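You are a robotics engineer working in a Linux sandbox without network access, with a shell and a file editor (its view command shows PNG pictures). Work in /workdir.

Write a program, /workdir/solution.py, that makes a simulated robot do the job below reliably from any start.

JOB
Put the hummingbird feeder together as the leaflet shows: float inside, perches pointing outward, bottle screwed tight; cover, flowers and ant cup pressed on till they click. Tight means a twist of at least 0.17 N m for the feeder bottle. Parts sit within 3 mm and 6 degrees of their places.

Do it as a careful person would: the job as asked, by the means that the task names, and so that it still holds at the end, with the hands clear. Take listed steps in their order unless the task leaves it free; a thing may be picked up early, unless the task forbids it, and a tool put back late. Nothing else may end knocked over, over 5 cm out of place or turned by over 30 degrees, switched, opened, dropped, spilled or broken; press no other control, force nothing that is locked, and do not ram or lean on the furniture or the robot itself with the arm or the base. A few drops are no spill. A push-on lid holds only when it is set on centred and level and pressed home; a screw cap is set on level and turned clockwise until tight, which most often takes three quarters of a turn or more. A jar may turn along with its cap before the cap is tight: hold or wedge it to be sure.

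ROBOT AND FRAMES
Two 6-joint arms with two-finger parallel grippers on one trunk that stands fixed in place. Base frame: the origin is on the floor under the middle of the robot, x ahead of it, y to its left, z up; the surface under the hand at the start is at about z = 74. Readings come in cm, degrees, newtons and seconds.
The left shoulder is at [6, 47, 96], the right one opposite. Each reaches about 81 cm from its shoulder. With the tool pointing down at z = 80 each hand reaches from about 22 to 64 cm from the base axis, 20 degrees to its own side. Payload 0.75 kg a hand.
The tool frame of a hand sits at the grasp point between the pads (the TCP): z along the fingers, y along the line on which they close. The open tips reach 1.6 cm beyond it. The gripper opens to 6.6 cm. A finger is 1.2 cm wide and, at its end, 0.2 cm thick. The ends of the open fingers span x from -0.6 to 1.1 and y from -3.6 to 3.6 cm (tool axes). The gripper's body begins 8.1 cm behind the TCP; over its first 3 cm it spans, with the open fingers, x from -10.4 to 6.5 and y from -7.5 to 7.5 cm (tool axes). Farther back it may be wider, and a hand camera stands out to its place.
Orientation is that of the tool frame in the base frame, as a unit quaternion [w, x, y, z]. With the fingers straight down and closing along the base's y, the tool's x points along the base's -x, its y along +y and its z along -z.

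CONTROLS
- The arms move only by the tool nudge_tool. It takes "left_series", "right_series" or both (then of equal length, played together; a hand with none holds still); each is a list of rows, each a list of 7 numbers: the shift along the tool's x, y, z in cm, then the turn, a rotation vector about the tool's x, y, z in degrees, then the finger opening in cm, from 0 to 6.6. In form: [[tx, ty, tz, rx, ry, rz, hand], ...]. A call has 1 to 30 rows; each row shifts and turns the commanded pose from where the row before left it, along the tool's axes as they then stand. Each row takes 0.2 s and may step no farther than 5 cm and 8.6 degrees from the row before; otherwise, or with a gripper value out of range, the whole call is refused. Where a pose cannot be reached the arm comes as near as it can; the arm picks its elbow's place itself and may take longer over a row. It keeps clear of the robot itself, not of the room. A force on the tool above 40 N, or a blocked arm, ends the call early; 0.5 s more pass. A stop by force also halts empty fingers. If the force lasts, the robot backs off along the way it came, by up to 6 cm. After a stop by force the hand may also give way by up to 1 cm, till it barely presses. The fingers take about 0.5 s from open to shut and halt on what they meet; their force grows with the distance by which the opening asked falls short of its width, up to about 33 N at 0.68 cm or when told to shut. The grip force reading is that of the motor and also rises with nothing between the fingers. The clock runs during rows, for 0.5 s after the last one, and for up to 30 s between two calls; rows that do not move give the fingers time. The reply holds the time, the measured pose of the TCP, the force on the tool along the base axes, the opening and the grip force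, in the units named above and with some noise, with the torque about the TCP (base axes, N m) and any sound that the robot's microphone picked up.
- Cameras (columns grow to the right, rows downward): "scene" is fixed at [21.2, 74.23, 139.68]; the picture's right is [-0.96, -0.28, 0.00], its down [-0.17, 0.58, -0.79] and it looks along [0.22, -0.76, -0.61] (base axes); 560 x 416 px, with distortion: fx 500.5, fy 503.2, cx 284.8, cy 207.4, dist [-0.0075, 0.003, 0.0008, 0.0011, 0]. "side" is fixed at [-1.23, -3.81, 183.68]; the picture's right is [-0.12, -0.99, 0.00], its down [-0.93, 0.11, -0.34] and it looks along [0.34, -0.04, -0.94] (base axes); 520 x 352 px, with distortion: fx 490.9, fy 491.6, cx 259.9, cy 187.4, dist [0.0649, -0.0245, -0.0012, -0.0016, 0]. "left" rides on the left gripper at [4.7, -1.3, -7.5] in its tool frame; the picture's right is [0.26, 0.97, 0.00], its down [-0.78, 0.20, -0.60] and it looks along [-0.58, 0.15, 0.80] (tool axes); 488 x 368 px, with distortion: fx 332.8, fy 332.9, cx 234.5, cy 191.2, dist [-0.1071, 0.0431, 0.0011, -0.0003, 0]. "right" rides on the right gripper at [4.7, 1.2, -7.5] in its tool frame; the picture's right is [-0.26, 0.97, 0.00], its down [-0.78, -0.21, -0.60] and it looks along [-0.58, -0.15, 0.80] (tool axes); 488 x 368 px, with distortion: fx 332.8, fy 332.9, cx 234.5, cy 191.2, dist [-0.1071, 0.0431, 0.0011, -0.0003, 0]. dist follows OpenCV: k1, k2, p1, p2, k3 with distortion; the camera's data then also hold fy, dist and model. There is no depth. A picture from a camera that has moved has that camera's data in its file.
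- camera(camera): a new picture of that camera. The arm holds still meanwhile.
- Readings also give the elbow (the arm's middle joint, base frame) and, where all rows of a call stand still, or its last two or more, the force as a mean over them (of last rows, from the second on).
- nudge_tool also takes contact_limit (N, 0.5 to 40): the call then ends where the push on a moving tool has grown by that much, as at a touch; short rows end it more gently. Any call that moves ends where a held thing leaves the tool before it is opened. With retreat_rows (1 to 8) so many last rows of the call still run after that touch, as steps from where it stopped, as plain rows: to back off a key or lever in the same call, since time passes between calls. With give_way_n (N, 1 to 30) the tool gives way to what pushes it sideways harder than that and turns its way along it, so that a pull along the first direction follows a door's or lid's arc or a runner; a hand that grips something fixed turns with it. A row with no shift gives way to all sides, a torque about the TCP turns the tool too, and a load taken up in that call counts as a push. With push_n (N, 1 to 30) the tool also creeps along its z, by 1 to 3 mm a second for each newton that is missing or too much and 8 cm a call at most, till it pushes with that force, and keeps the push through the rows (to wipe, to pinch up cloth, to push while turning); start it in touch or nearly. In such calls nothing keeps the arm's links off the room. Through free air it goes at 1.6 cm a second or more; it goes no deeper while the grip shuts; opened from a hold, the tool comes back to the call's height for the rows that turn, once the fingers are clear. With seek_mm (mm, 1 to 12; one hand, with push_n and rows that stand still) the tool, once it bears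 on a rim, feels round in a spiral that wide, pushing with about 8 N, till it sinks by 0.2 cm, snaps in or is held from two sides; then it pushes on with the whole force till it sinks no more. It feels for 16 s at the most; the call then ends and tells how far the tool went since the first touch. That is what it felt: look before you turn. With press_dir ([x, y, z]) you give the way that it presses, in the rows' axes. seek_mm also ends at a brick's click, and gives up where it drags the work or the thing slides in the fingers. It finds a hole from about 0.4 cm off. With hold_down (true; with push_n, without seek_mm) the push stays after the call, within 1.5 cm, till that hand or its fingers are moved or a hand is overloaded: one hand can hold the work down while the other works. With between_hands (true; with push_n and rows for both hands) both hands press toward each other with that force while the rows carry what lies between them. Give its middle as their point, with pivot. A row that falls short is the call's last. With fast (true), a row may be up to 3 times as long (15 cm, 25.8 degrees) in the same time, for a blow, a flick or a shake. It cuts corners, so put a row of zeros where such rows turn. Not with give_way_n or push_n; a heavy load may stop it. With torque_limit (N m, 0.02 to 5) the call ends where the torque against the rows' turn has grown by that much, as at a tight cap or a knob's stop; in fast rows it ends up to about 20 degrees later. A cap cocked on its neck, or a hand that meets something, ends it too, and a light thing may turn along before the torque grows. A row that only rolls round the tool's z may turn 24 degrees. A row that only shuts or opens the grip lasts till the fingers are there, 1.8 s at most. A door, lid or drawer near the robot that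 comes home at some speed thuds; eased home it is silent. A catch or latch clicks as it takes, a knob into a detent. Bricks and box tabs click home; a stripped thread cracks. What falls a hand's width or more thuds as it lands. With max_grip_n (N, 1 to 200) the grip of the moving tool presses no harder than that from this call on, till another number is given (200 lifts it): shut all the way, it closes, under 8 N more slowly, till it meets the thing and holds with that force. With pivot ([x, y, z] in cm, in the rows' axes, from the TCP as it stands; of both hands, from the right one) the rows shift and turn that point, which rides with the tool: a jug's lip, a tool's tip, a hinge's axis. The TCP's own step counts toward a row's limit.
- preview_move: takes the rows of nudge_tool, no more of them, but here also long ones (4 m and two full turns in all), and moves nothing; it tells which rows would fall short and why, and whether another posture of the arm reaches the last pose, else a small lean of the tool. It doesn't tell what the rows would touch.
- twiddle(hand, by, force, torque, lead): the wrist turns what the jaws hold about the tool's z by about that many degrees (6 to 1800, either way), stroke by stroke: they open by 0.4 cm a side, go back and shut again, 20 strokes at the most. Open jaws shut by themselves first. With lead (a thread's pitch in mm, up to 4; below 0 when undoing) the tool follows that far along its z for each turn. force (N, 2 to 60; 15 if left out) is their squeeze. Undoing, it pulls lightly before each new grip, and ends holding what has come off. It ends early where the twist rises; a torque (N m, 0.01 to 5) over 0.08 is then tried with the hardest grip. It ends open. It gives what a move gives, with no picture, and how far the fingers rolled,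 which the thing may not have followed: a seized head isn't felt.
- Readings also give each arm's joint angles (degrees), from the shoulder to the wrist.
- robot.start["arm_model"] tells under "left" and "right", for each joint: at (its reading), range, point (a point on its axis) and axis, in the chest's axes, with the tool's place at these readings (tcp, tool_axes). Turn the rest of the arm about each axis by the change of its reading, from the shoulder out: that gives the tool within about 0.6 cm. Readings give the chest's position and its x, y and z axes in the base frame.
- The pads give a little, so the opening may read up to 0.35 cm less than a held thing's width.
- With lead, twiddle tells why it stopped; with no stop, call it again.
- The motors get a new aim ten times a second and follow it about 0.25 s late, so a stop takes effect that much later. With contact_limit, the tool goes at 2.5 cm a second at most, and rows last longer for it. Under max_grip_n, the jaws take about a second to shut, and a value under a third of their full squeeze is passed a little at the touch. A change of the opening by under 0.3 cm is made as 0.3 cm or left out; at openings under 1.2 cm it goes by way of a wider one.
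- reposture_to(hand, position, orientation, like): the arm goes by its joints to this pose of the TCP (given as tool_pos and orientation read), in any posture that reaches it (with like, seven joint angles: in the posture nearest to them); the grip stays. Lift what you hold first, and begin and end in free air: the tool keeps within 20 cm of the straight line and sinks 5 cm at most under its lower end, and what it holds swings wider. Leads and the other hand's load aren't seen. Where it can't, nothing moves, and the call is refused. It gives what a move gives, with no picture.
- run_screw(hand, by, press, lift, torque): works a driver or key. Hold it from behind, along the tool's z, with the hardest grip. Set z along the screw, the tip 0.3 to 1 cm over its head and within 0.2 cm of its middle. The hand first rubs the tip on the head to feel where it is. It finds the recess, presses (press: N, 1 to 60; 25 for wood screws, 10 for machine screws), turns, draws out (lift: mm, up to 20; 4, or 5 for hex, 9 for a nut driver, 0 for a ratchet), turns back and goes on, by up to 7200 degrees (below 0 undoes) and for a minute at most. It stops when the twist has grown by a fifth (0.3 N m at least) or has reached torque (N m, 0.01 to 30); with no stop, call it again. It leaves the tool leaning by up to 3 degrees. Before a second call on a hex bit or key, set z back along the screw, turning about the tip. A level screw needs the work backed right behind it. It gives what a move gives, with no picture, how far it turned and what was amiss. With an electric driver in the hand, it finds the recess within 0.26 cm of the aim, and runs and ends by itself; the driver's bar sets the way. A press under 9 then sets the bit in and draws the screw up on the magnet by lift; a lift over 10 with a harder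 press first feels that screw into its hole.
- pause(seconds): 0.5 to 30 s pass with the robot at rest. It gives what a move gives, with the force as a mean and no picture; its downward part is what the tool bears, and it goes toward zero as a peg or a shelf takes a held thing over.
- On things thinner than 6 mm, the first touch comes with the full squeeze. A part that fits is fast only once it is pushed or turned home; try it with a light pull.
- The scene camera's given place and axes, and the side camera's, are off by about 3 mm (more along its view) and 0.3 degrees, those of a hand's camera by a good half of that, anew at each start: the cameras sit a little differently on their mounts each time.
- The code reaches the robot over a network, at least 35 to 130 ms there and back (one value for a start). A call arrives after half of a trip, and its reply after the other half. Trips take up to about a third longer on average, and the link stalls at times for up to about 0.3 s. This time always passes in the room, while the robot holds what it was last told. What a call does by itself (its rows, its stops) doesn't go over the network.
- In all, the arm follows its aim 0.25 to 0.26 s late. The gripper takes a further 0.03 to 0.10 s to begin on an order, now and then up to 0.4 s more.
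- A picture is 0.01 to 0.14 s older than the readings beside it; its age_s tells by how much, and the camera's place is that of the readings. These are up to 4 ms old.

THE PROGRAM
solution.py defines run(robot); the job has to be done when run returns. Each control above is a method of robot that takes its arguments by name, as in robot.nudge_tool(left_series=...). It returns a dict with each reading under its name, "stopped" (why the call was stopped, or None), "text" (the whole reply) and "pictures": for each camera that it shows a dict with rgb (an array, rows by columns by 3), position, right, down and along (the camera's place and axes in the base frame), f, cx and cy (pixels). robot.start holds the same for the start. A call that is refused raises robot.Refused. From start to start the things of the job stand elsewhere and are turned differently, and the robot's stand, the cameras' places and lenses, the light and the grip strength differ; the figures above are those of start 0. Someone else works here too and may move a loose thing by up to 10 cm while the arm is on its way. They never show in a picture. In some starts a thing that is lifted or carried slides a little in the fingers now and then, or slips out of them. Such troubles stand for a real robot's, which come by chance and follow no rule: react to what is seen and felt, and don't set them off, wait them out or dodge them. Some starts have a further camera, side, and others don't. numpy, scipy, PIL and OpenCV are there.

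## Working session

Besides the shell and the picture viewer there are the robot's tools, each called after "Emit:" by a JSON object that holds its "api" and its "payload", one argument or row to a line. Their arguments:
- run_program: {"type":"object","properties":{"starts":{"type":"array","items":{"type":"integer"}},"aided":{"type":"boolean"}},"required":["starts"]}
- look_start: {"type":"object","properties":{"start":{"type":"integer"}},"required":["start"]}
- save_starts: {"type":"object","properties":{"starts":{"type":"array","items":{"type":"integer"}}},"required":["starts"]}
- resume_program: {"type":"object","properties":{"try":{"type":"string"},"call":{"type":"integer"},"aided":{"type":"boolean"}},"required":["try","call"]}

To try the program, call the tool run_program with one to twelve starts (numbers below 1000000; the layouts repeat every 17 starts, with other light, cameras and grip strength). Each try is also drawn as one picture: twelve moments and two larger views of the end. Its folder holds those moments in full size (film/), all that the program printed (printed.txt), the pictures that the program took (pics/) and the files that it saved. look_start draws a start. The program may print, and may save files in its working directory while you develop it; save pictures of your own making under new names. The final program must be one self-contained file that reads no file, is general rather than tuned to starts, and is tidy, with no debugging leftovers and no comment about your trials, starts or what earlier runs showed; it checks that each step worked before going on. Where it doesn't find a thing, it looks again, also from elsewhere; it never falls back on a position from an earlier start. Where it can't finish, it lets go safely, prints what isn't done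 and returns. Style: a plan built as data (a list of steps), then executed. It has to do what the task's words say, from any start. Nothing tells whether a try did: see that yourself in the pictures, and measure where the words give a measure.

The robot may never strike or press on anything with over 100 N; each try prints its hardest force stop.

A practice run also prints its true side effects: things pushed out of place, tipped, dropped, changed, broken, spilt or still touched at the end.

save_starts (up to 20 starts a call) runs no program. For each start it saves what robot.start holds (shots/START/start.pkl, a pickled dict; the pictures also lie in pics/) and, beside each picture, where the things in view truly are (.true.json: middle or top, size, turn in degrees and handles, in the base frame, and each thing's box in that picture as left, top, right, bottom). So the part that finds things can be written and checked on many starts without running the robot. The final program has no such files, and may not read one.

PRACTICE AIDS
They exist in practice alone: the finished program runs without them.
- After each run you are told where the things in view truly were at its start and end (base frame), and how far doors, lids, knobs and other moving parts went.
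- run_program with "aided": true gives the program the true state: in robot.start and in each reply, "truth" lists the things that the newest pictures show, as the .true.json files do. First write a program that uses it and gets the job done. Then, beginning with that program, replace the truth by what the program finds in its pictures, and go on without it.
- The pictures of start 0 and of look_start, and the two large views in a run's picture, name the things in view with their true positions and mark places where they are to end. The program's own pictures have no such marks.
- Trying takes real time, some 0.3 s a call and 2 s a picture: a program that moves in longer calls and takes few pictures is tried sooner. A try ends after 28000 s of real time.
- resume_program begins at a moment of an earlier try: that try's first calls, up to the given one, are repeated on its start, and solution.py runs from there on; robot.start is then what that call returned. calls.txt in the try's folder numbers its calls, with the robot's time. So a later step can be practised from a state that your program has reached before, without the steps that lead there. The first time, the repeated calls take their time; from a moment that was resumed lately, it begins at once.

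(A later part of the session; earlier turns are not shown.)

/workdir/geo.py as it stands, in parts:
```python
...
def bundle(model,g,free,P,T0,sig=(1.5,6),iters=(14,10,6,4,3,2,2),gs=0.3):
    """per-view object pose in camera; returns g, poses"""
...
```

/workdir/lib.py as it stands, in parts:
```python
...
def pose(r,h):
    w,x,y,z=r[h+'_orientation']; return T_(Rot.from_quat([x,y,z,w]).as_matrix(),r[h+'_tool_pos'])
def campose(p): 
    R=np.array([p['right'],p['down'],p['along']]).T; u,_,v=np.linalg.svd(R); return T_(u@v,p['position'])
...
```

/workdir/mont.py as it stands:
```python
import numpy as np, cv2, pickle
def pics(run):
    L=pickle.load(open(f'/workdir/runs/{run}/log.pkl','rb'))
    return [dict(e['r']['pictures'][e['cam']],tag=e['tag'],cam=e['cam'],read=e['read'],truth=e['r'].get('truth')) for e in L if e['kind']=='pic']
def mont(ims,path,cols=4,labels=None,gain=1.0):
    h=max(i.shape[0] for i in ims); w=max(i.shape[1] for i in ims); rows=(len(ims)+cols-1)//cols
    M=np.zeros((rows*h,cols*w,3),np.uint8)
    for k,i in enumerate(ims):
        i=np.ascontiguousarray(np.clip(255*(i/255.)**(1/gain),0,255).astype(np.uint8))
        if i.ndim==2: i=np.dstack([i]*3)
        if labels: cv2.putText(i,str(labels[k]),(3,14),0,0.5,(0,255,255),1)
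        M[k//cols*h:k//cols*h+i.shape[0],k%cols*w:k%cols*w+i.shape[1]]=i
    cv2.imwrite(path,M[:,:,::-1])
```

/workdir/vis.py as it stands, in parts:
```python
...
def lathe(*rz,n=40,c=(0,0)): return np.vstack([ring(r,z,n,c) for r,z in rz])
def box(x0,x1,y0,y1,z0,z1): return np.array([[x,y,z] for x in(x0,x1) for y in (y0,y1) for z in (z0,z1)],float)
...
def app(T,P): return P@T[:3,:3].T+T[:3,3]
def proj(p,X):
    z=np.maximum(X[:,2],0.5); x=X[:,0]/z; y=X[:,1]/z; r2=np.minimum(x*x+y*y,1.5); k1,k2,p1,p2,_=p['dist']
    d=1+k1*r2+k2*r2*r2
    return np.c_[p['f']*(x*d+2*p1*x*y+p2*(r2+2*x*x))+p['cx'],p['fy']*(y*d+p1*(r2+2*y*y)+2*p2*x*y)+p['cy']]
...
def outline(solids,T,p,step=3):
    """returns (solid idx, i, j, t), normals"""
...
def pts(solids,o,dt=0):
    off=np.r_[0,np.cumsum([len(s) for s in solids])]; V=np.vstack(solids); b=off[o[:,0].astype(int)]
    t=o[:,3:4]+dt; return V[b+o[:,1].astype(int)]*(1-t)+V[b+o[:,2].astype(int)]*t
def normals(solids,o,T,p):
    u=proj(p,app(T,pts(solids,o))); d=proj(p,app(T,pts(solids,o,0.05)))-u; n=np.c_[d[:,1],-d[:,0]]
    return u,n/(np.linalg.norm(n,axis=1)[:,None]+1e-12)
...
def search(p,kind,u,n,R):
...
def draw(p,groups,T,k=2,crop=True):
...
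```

View /workdir/view/a.png

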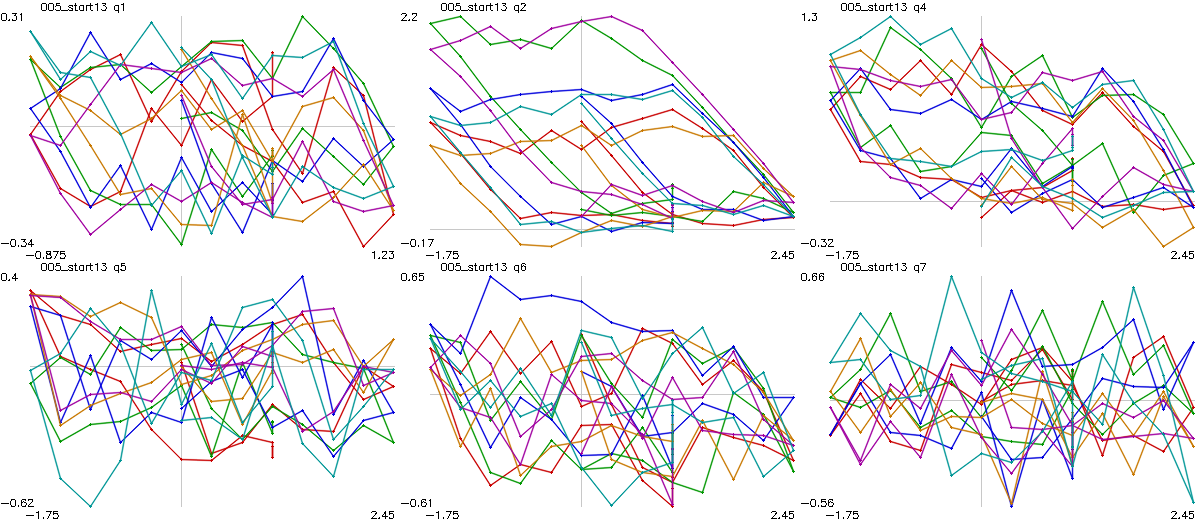

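```bash
cd /workdir
python3 - <<'E'
from mont import *
P=[p for p in pics('004_start13') if p['tag']=='finger']
print([(p['cam'],p['read'][p['cam']+'_finger_gap']) for p in P])
mont([P[i]['rgb'] for i in (0,2,4,7,10,12)],'view/a.png',3,None,1.8)
import cv2
a=cv2.imread('shots/1/pics/000_scene.png')[0:190,190:450,::-1]; b=cv2.imread('shots/6/pics/000_scene.png')[10:200,200:460,::-1]; c=cv2.imread('shots/16/pics/000_scene.png')[0:190,150:410,::-1]
mont([cv2.resize(i,None,fx=2,fy=2,interpolation=cv2.INTER_CUBIC) for i in (a,b,c)],'view/b.png',3,None,2.0)
E
```

```text
[('right', 6.59), ('right', 5.0), ('right', 3.5), ('right', 2.39), ('right', 1.41), ('right', 0.0), ('right', 6.59), ('left', 6.59), ('left', 5.0), ('left', 3.5), ('left', 2.39), ('left', 1.41), ('left', 0.0), ('left', 6.59)]
```

View /workdir/view/a.png

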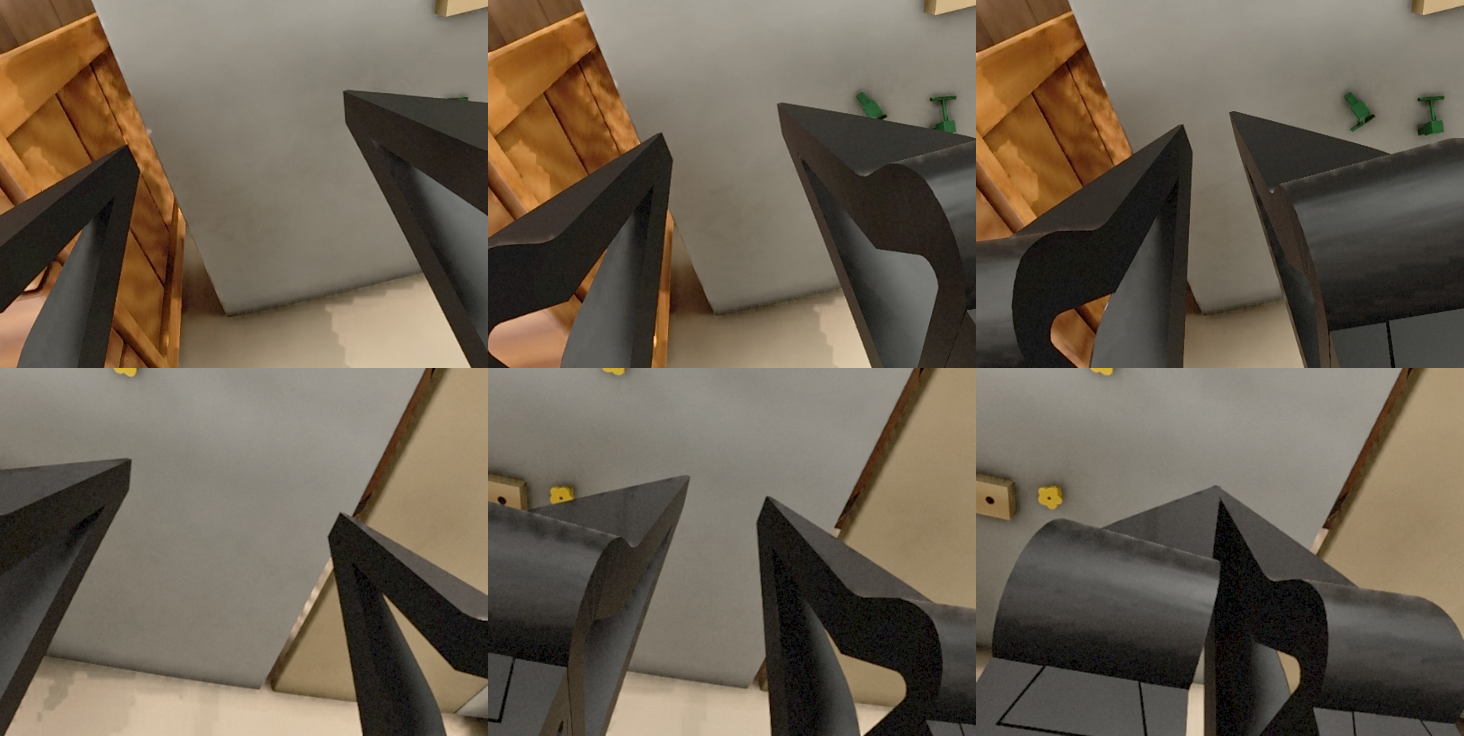

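View /workdir/view/b.png

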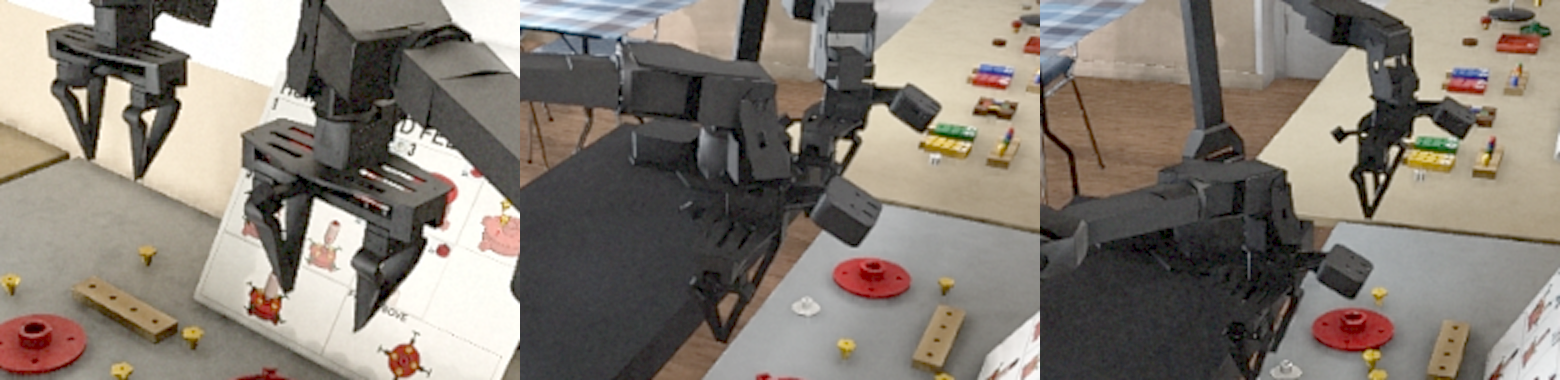

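```bash
cd /workdir && cat > g2.py <<'E'
from geo import *
np.set_printoptions(precision=2,suppress=True,linewidth=200)
PP=pics('004_start13'); P=[p for p in PP if p['tag']=='finger']
Y=np.array([[1,0,0],[0,0,1],[0,-1,0.]])
def fingers(g,gap):
    W=np.vstack([box(g['a0'],g['a1'],0,g['t0'],g['zt'],g['zt']),box(g['b0'],g['b1'],0,g['t1'],-4.5,-4.5)])
    B=np.vstack([lathe((g['r'],0),(g['r'],g['t2']),n=16)@Y.T+[g['cx'],0,g['cz']],box(0,g['cx']+g['r']*.6,0,g['t2'],-6.2,-6.2)])
    return [(S+[0,gap/2,0])*[1,s,1] for S in (W,B) for s in(1,-1)]
g=dict(a0=-.5,a1=.6,t0=.2,zt=1.6,b0=-2.4,b1=2.6,t1=1.8,r=.6,t2=2,cx=2.3,cz=-4.6); K=list(g); g0=dict(g)
off={h:np.zeros(3) for h in SG}
def TT(h,o): return np.linalg.inv(CAM[h])@T_(np.eye(3),o)
for R in (40,30,20,12,8,5,3,3):
    obs=[]
    for p in P:
        h=p['cam']; gap=p['read'][h+'_finger_gap']; S=fingers(g,gap); T=TT(h,off[h]); o=outline(S,T,p,4); u,n=normals(S,o,T,p); v,ok=search(p,'dark',u,n,R)
        ok&=(u[:,0]>0)&(u[:,0]<488)&(u[:,1]<368)&(u[:,1]>0); obs.append((o[ok],v[ok],n[ok]))
    def res(x):
        gg={k:g[k]+x[i] for i,k in enumerate(K)}; r=[np.array([gg[k]-g0[k] for k in K])/.5,(x[-6:]+np.r_[off['left'],off['right']])/.05]
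        for p,(o,v,n) in zip(P,obs):
            h=p['cam']; S=fingers(gg,p['read'][h+'_finger_gap']); r.append(((proj(p,app(TT(h,off[h]+(x[-6:-3] if h=='left' else x[-3:])),pts(S,o)))-v)*n).sum(1))
        return np.concatenate(r)
    s=least_squares(res,np.zeros(len(K)+6),loss='cauchy',f_scale=R/4,max_nfev=10)
    g={k:g[k]+s.x[i] for i,k in enumerate(K)}; off['left']=off['left']+s.x[-6:-3]; off['right']=off['right']+s.x[-3:]
print({k:round(float(v),2) for k,v in g.items()},off,np.median(np.abs(s.fun)))
ims=[draw(P[i],[('',fingers(g,P[i]['read'][P[i]['cam']+'_finger_gap']))],TT(P[i]['cam'],off[P[i]['cam']]),1,False) for i in(0,4,10)]
ims+=[p['rgb'] for p in PP if p['tag']=='bottle'][:3]
mont(ims,'view/a.png',3,None,1.2)
E
OMP_NUM_THREADS=1 python3 g2.py
```

```text
{'a0': -1.37, 'a1': -0.3, 't0': 0.17, 'zt': 2.25, 'b0': -2.0, 'b1': 0.99, 't1': 3.28, 'r': -1.78, 't2': 1.95, 'cx': 2.36, 'cz': -3.9} {'left': array([ 1.03, -0.05, -0.54]), 'right': array([ 1.14,  0.09, -0.8 ])} 0.3508590205670921
```

View /workdir/view/a.png

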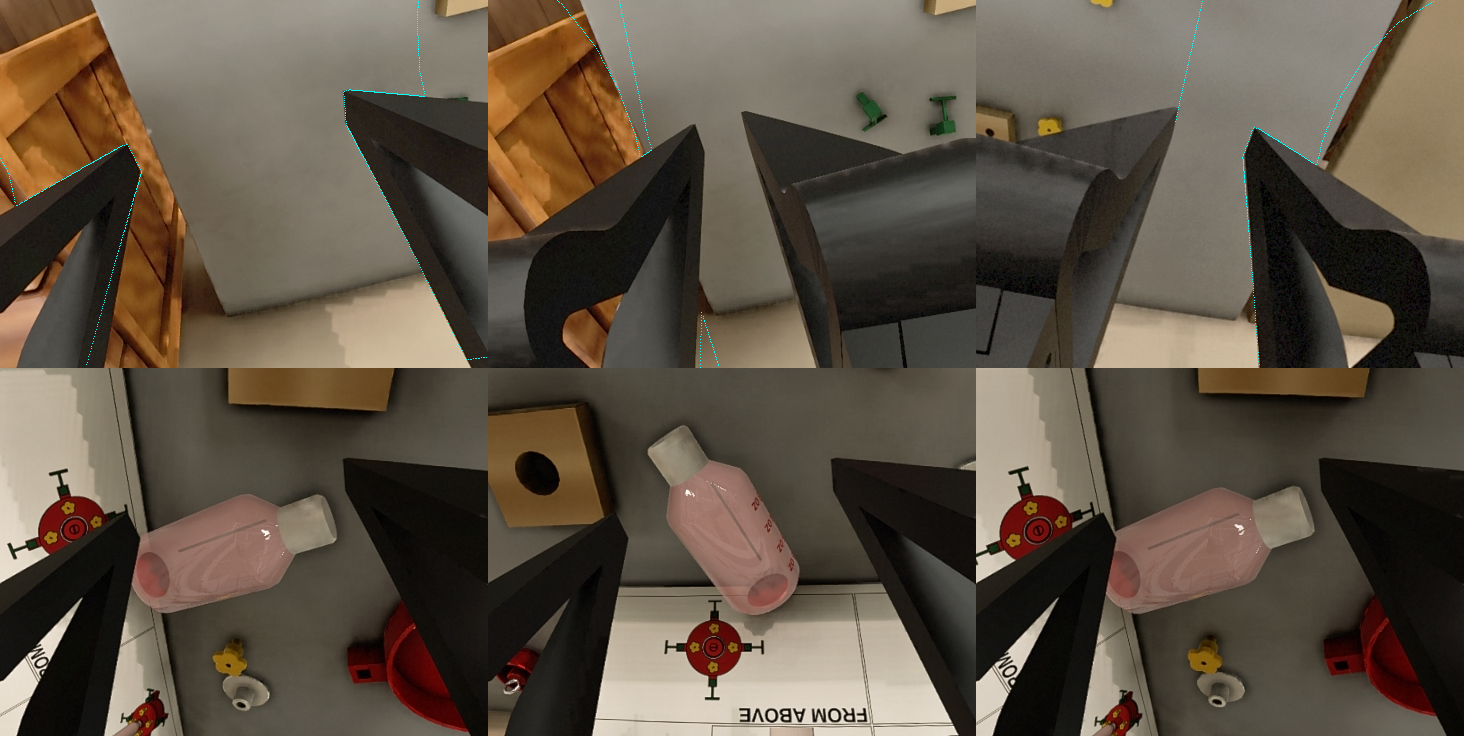

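```bash
cd /workdir && cat > g2.py <<'E'
from geo import *
np.set_printoptions(precision=2,suppress=True,linewidth=200)
PP=pics('004_start13'); P=[p for p in PP if p['tag']=='finger']
Y=np.array([[1,0,0],[0,0,1],[0,-1,0.]])
def fingers(g,gap):
    W=np.vstack([box(g['a0'],g['a1'],0,g['t0'],g['zt'],g['zt']),box(g['b0'],g['b1'],0,g['t1'],-4.5,-4.5)])
    B=box(0,g['cx'],0,g['t2'],-6.2,g['cz'])
    return [(S+[0,gap/2,0])*[1,s,1] for S in (W,B) for s in(1,-1)]
g=dict(a0=-.3,a1=.78,t0=.17,zt=1.58,b0=-.87,b1=1.95,t1=3,t2=2,cx=2.6,cz=-4.9); K=list(g); g0=dict(g)
off={h:np.zeros(3) for h in SG}
def TT(h,o): return np.linalg.inv(CAM[h])@T_(np.eye(3),o)
for R in (12,8,5,3,3):
    obs=[]
    for p in P:
        h=p['cam']; gap=p['read'][h+'_finger_gap']; S=fingers(g,gap); T=TT(h,off[h]); o=outline(S,T,p,4); u,n=normals(S,o,T,p); v,ok=search(p,'dark',u,n,R)
        ok&=(u[:,0]>0)&(u[:,0]<488)&(u[:,1]<368)&(u[:,1]>0); obs.append((o[ok],v[ok],n[ok]))
    def res(x):
        gg={k:g[k]+x[i] for i,k in enumerate(K)}; r=[np.array([gg[k]-g0[k] for k in K])/.3,(x[-6:-3]+off['left']+x[-3:]+off['right'])/.0005]
        for p,(o,v,n) in zip(P,obs):
            h=p['cam']; S=fingers(gg,p['read'][h+'_finger_gap']); r.append(((proj(p,app(TT(h,off[h]+(x[-6:-3] if h=='left' else x[-3:])),pts(S,o)))-v)*n).sum(1))
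        return np.concatenate(r)
    s=least_squares(res,np.zeros(len(K)+6),loss='soft_l1',f_scale=R/4,max_nfev=10)
    g={k:g[k]+s.x[i] for i,k in enumerate(K)}; off['left']=off['left']+s.x[-6:-3]; off['right']=off['right']+s.x[-3:]
print({k:round(float(v),2) for k,v in g.items()},off,np.median(np.abs(s.fun)))
ims=[draw(P[i],[('',fingers(g,P[i]['read'][P[i]['cam']+'_finger_gap']))],TT(P[i]['cam'],off[P[i]['cam']]),1,False) for i in(2,4,10)]
B=[p for p in PP if p['tag']=='bottle']
def m_bottle(g):
    return [('pink',[lathe((g['rs'],g['z0']),(g['r'],g['z1']),(g['r'],g['z2']),(g['r3'],g['z3']),(g['rd'],g['zd']),n=40)]),('white',[lathe((g['rn']-.1,0),(g['rn'],.15),(g['rn'],2.2))])]
W=T_(Rz(28)@Ry(90),[46.4,-4.7,76.6])@T_(np.eye(3),[0,0,-6.35])
T0=[]
for p in B:
    q=ik('right',campose(p)@np.linalg.inv(CAM['right']))+[-1.64,-.21,0,.12,3.52,1.22,-2.92]; T0.append(np.linalg.inv(fk('right',q)@CAM['right'])@W)
gb=dict(rs=1.4,z0=2.2,r=2.6,z1=3.8,z2=10.6,r3=2.3,z3=11.2,rd=1.55,zd=11.6,rn=1.35)
gb,Ts=bundle(m_bottle,gb,['rs','z0','z1','z2','r3','z3','zd','rn'],B,T0,sig=(.02,.3))
ims+=[draw(p,m_bottle(gb),T,1.5) for p,T in list(zip(B,Ts))[3:]]
mont(ims,'view/a.png',3,None,1.0)
E
OMP_NUM_THREADS=1 python3 g2.py
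```

```text
{'a0': -0.25, 'a1': 0.82, 't0': 0.08, 'zt': 1.55, 'b0': -1.02, 'b1': 2.04, 't1': 2.69, 't2': 1.98, 'cx': 2.48, 'cz': -4.45} {'left': array([-0.05, -0.07,  0.13]), 'right': array([ 0.05,  0.1 , -0.13])} 0.5497846956001169
n 1688 med 0.255 {'rs': 1.233, 'z0': 2.244, 'r': 2.6, 'z1': 3.814, 'z2': 10.98, 'r3': 2.41, 'z3': 11.374, 'rd': 1.55, 'zd': 11.945, 'rn': 1.269}
```

View /workdir/view/a.png

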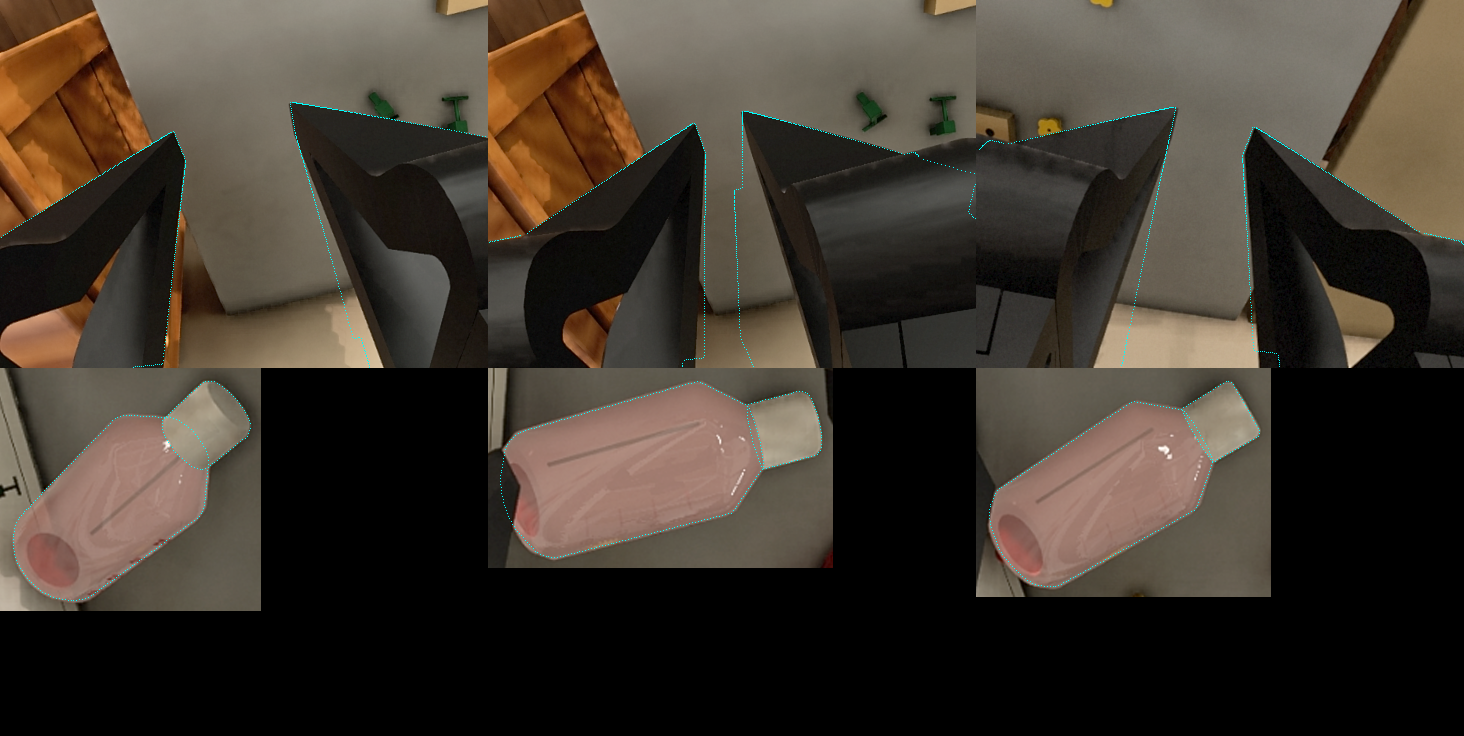

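```bash
cd /workdir
cat > g3.py <<'E'
from geo import *
PP=pics('004_start13'); OFF={'right':[-1.64,-.21,0,.12,3.52,1.22,-2.92],'left':[.3,-.57,0,.46,-1.92,.9,1.37]}
def wire(im,p,V,k,col):
    u=proj(p,app(np.linalg.inv(campose(p)),V)); H=cv2.convexHull(((u+.5)*k-.5).astype(np.int32)); cv2.polylines(im,[H],True,col,1); return u
B=[box(-3.5,1.5,-7.5,7.5,-10.8,-8.1),box(3.8,6.5,-2.5,2.5,-10,-6.5),box(-13.5,-6.5,-2.4,2.4,-16,-9),box(-3,3,-3,3,-23,-11),box(-.3,.8,-3.4,3.4,1.5,1.6)]
ims=[]
for p in PP:
    if p['tag']=='hand':
        k=3; im=cv2.resize((255*(p['rgb']/255.)**.5).astype(np.uint8),None,fx=k,fy=k,interpolation=cv2.INTER_CUBIC)
        h='right' if len(ims)<2 else 'left'; T=fk(h,ik(h,pose(p['read'],h))+OFF[h])
        u=np.vstack([wire(im,p,app(T,V),k,(0,255,255)) for V in B]); c=(u.mean(0)*k).astype(int); ims.append(im[max(c[1]-190,0):c[1]+190,max(c[0]-190,0):c[0]+190])
mont(ims,'view/a.png',4)
ims=[]
for s,c,L in ((0,'scene',(71.9,-6)),(6,'scene',(66.9,-1)),(13,'side',(61.9,4))):
    p=pickle.load(open(f'shots/{s}/start.pkl','rb'))['pictures'][c]; im=(255*(p['rgb']/255.)**.5).astype(np.uint8)
    wire(im,p,box(-15,16,-58,58,83.3,83.3),1,(0,255,255)); x=L[0]-9.65
    wire(im,p,np.array([[x,L[1]+y,74.2] for y in(-21,21)]+[[x+15,L[1]+y,100.3] for y in(-21,21)]),1,(255,0,255))
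    wire(im,p,np.array([[x+21,L[1]+y,z] for y in(-60,60) for z in (74,100)]),1,(0,255,0)); ims.append(im)
mont(ims,'view/b.png',3)
E
python3 g3.py
```

```text
(no output)
```

View /workdir/view/a.png

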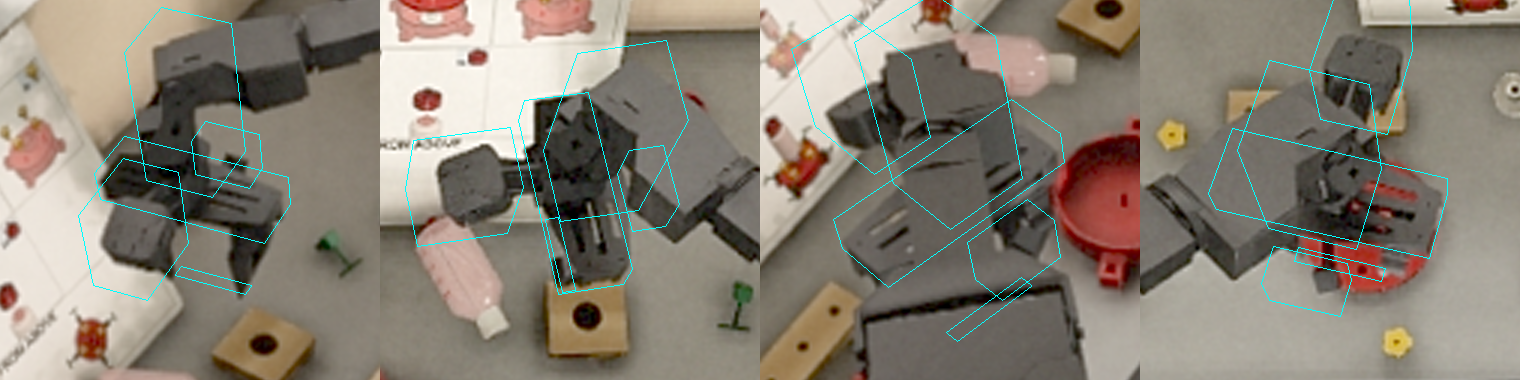

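View /workdir/view/b.png

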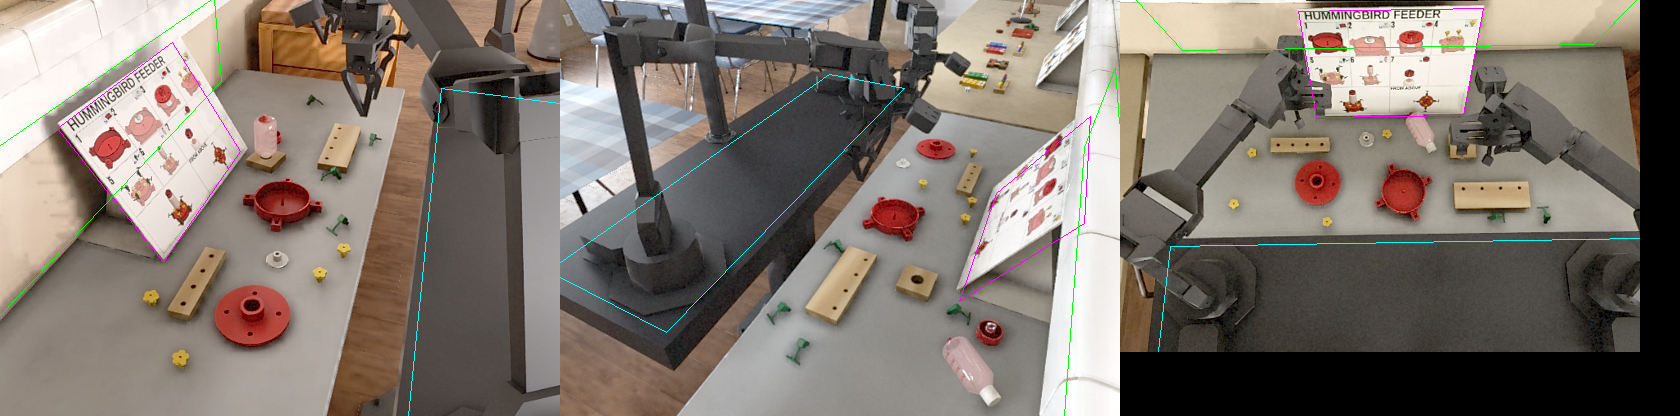

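```bash
cd /workdir; ls -la; wc -l *.py
```

```text
total 156
drwxr-xr-x  8 agent agent  4096 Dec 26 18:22 .
drwxr-xr-x 22 root  root   4096 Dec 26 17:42 ..
drwxr-xr-x  2 agent agent  4096 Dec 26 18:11 __pycache__
-rw-r--r--  1 agent agent  1787 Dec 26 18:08 cal1.py
-rw-r--r--  1 agent agent  2563 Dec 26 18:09 cal2.py
-rw-r--r--  1 agent agent 53535 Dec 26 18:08 cal_004_start13.pkl
-rw-r--r--  1 agent agent   757 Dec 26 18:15 fr1.py
-rw-r--r--  1 agent agent   941 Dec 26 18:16 fr2.py
-rw-r--r--  1 agent agent  1924 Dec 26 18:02 g1.py
-rw-r--r--  1 agent agent  2453 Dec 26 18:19 g2.py
-rw-r--r--  1 agent agent  1398 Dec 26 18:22 g3.py
-rw-r--r--  1 agent agent  3386 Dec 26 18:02 geo.py
-rw-r--r--  1 agent agent  4270 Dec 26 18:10 lib.py
-rw-r--r--  1 agent agent   784 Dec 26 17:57 mont.py
drwxr-xr-x  2 agent agent  4096 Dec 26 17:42 pics
-rw-r--r--  1 agent agent   892 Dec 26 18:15 plot.py
drwxr-xr-x  9 agent agent  4096 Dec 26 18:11 runs
drwxr-xr-x 19 agent agent  4096 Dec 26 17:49 shots
-rw-r--r--  1 agent agent   703 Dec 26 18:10 solution.py
drwxr-xr-x  3 agent agent  4096 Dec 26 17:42 start0
-rw-r--r--  1 agent agent   325 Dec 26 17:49 tools_up.py
drwxr-xr-x  2 agent agent  4096 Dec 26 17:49 view
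-rw-r--r--  1 agent agent  4348 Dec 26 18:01 vis.py
   29 cal1.py
   42 cal2.py
   12 fr1.py
   17 fr2.py
   24 g1.py
   36 g2.py
   19 g3.py
   45 geo.py
   72 lib.py
   13 mont.py
   13 plot.py
   14 solution.py
    9 tools_up.py
   73 vis.py
  418 total
```

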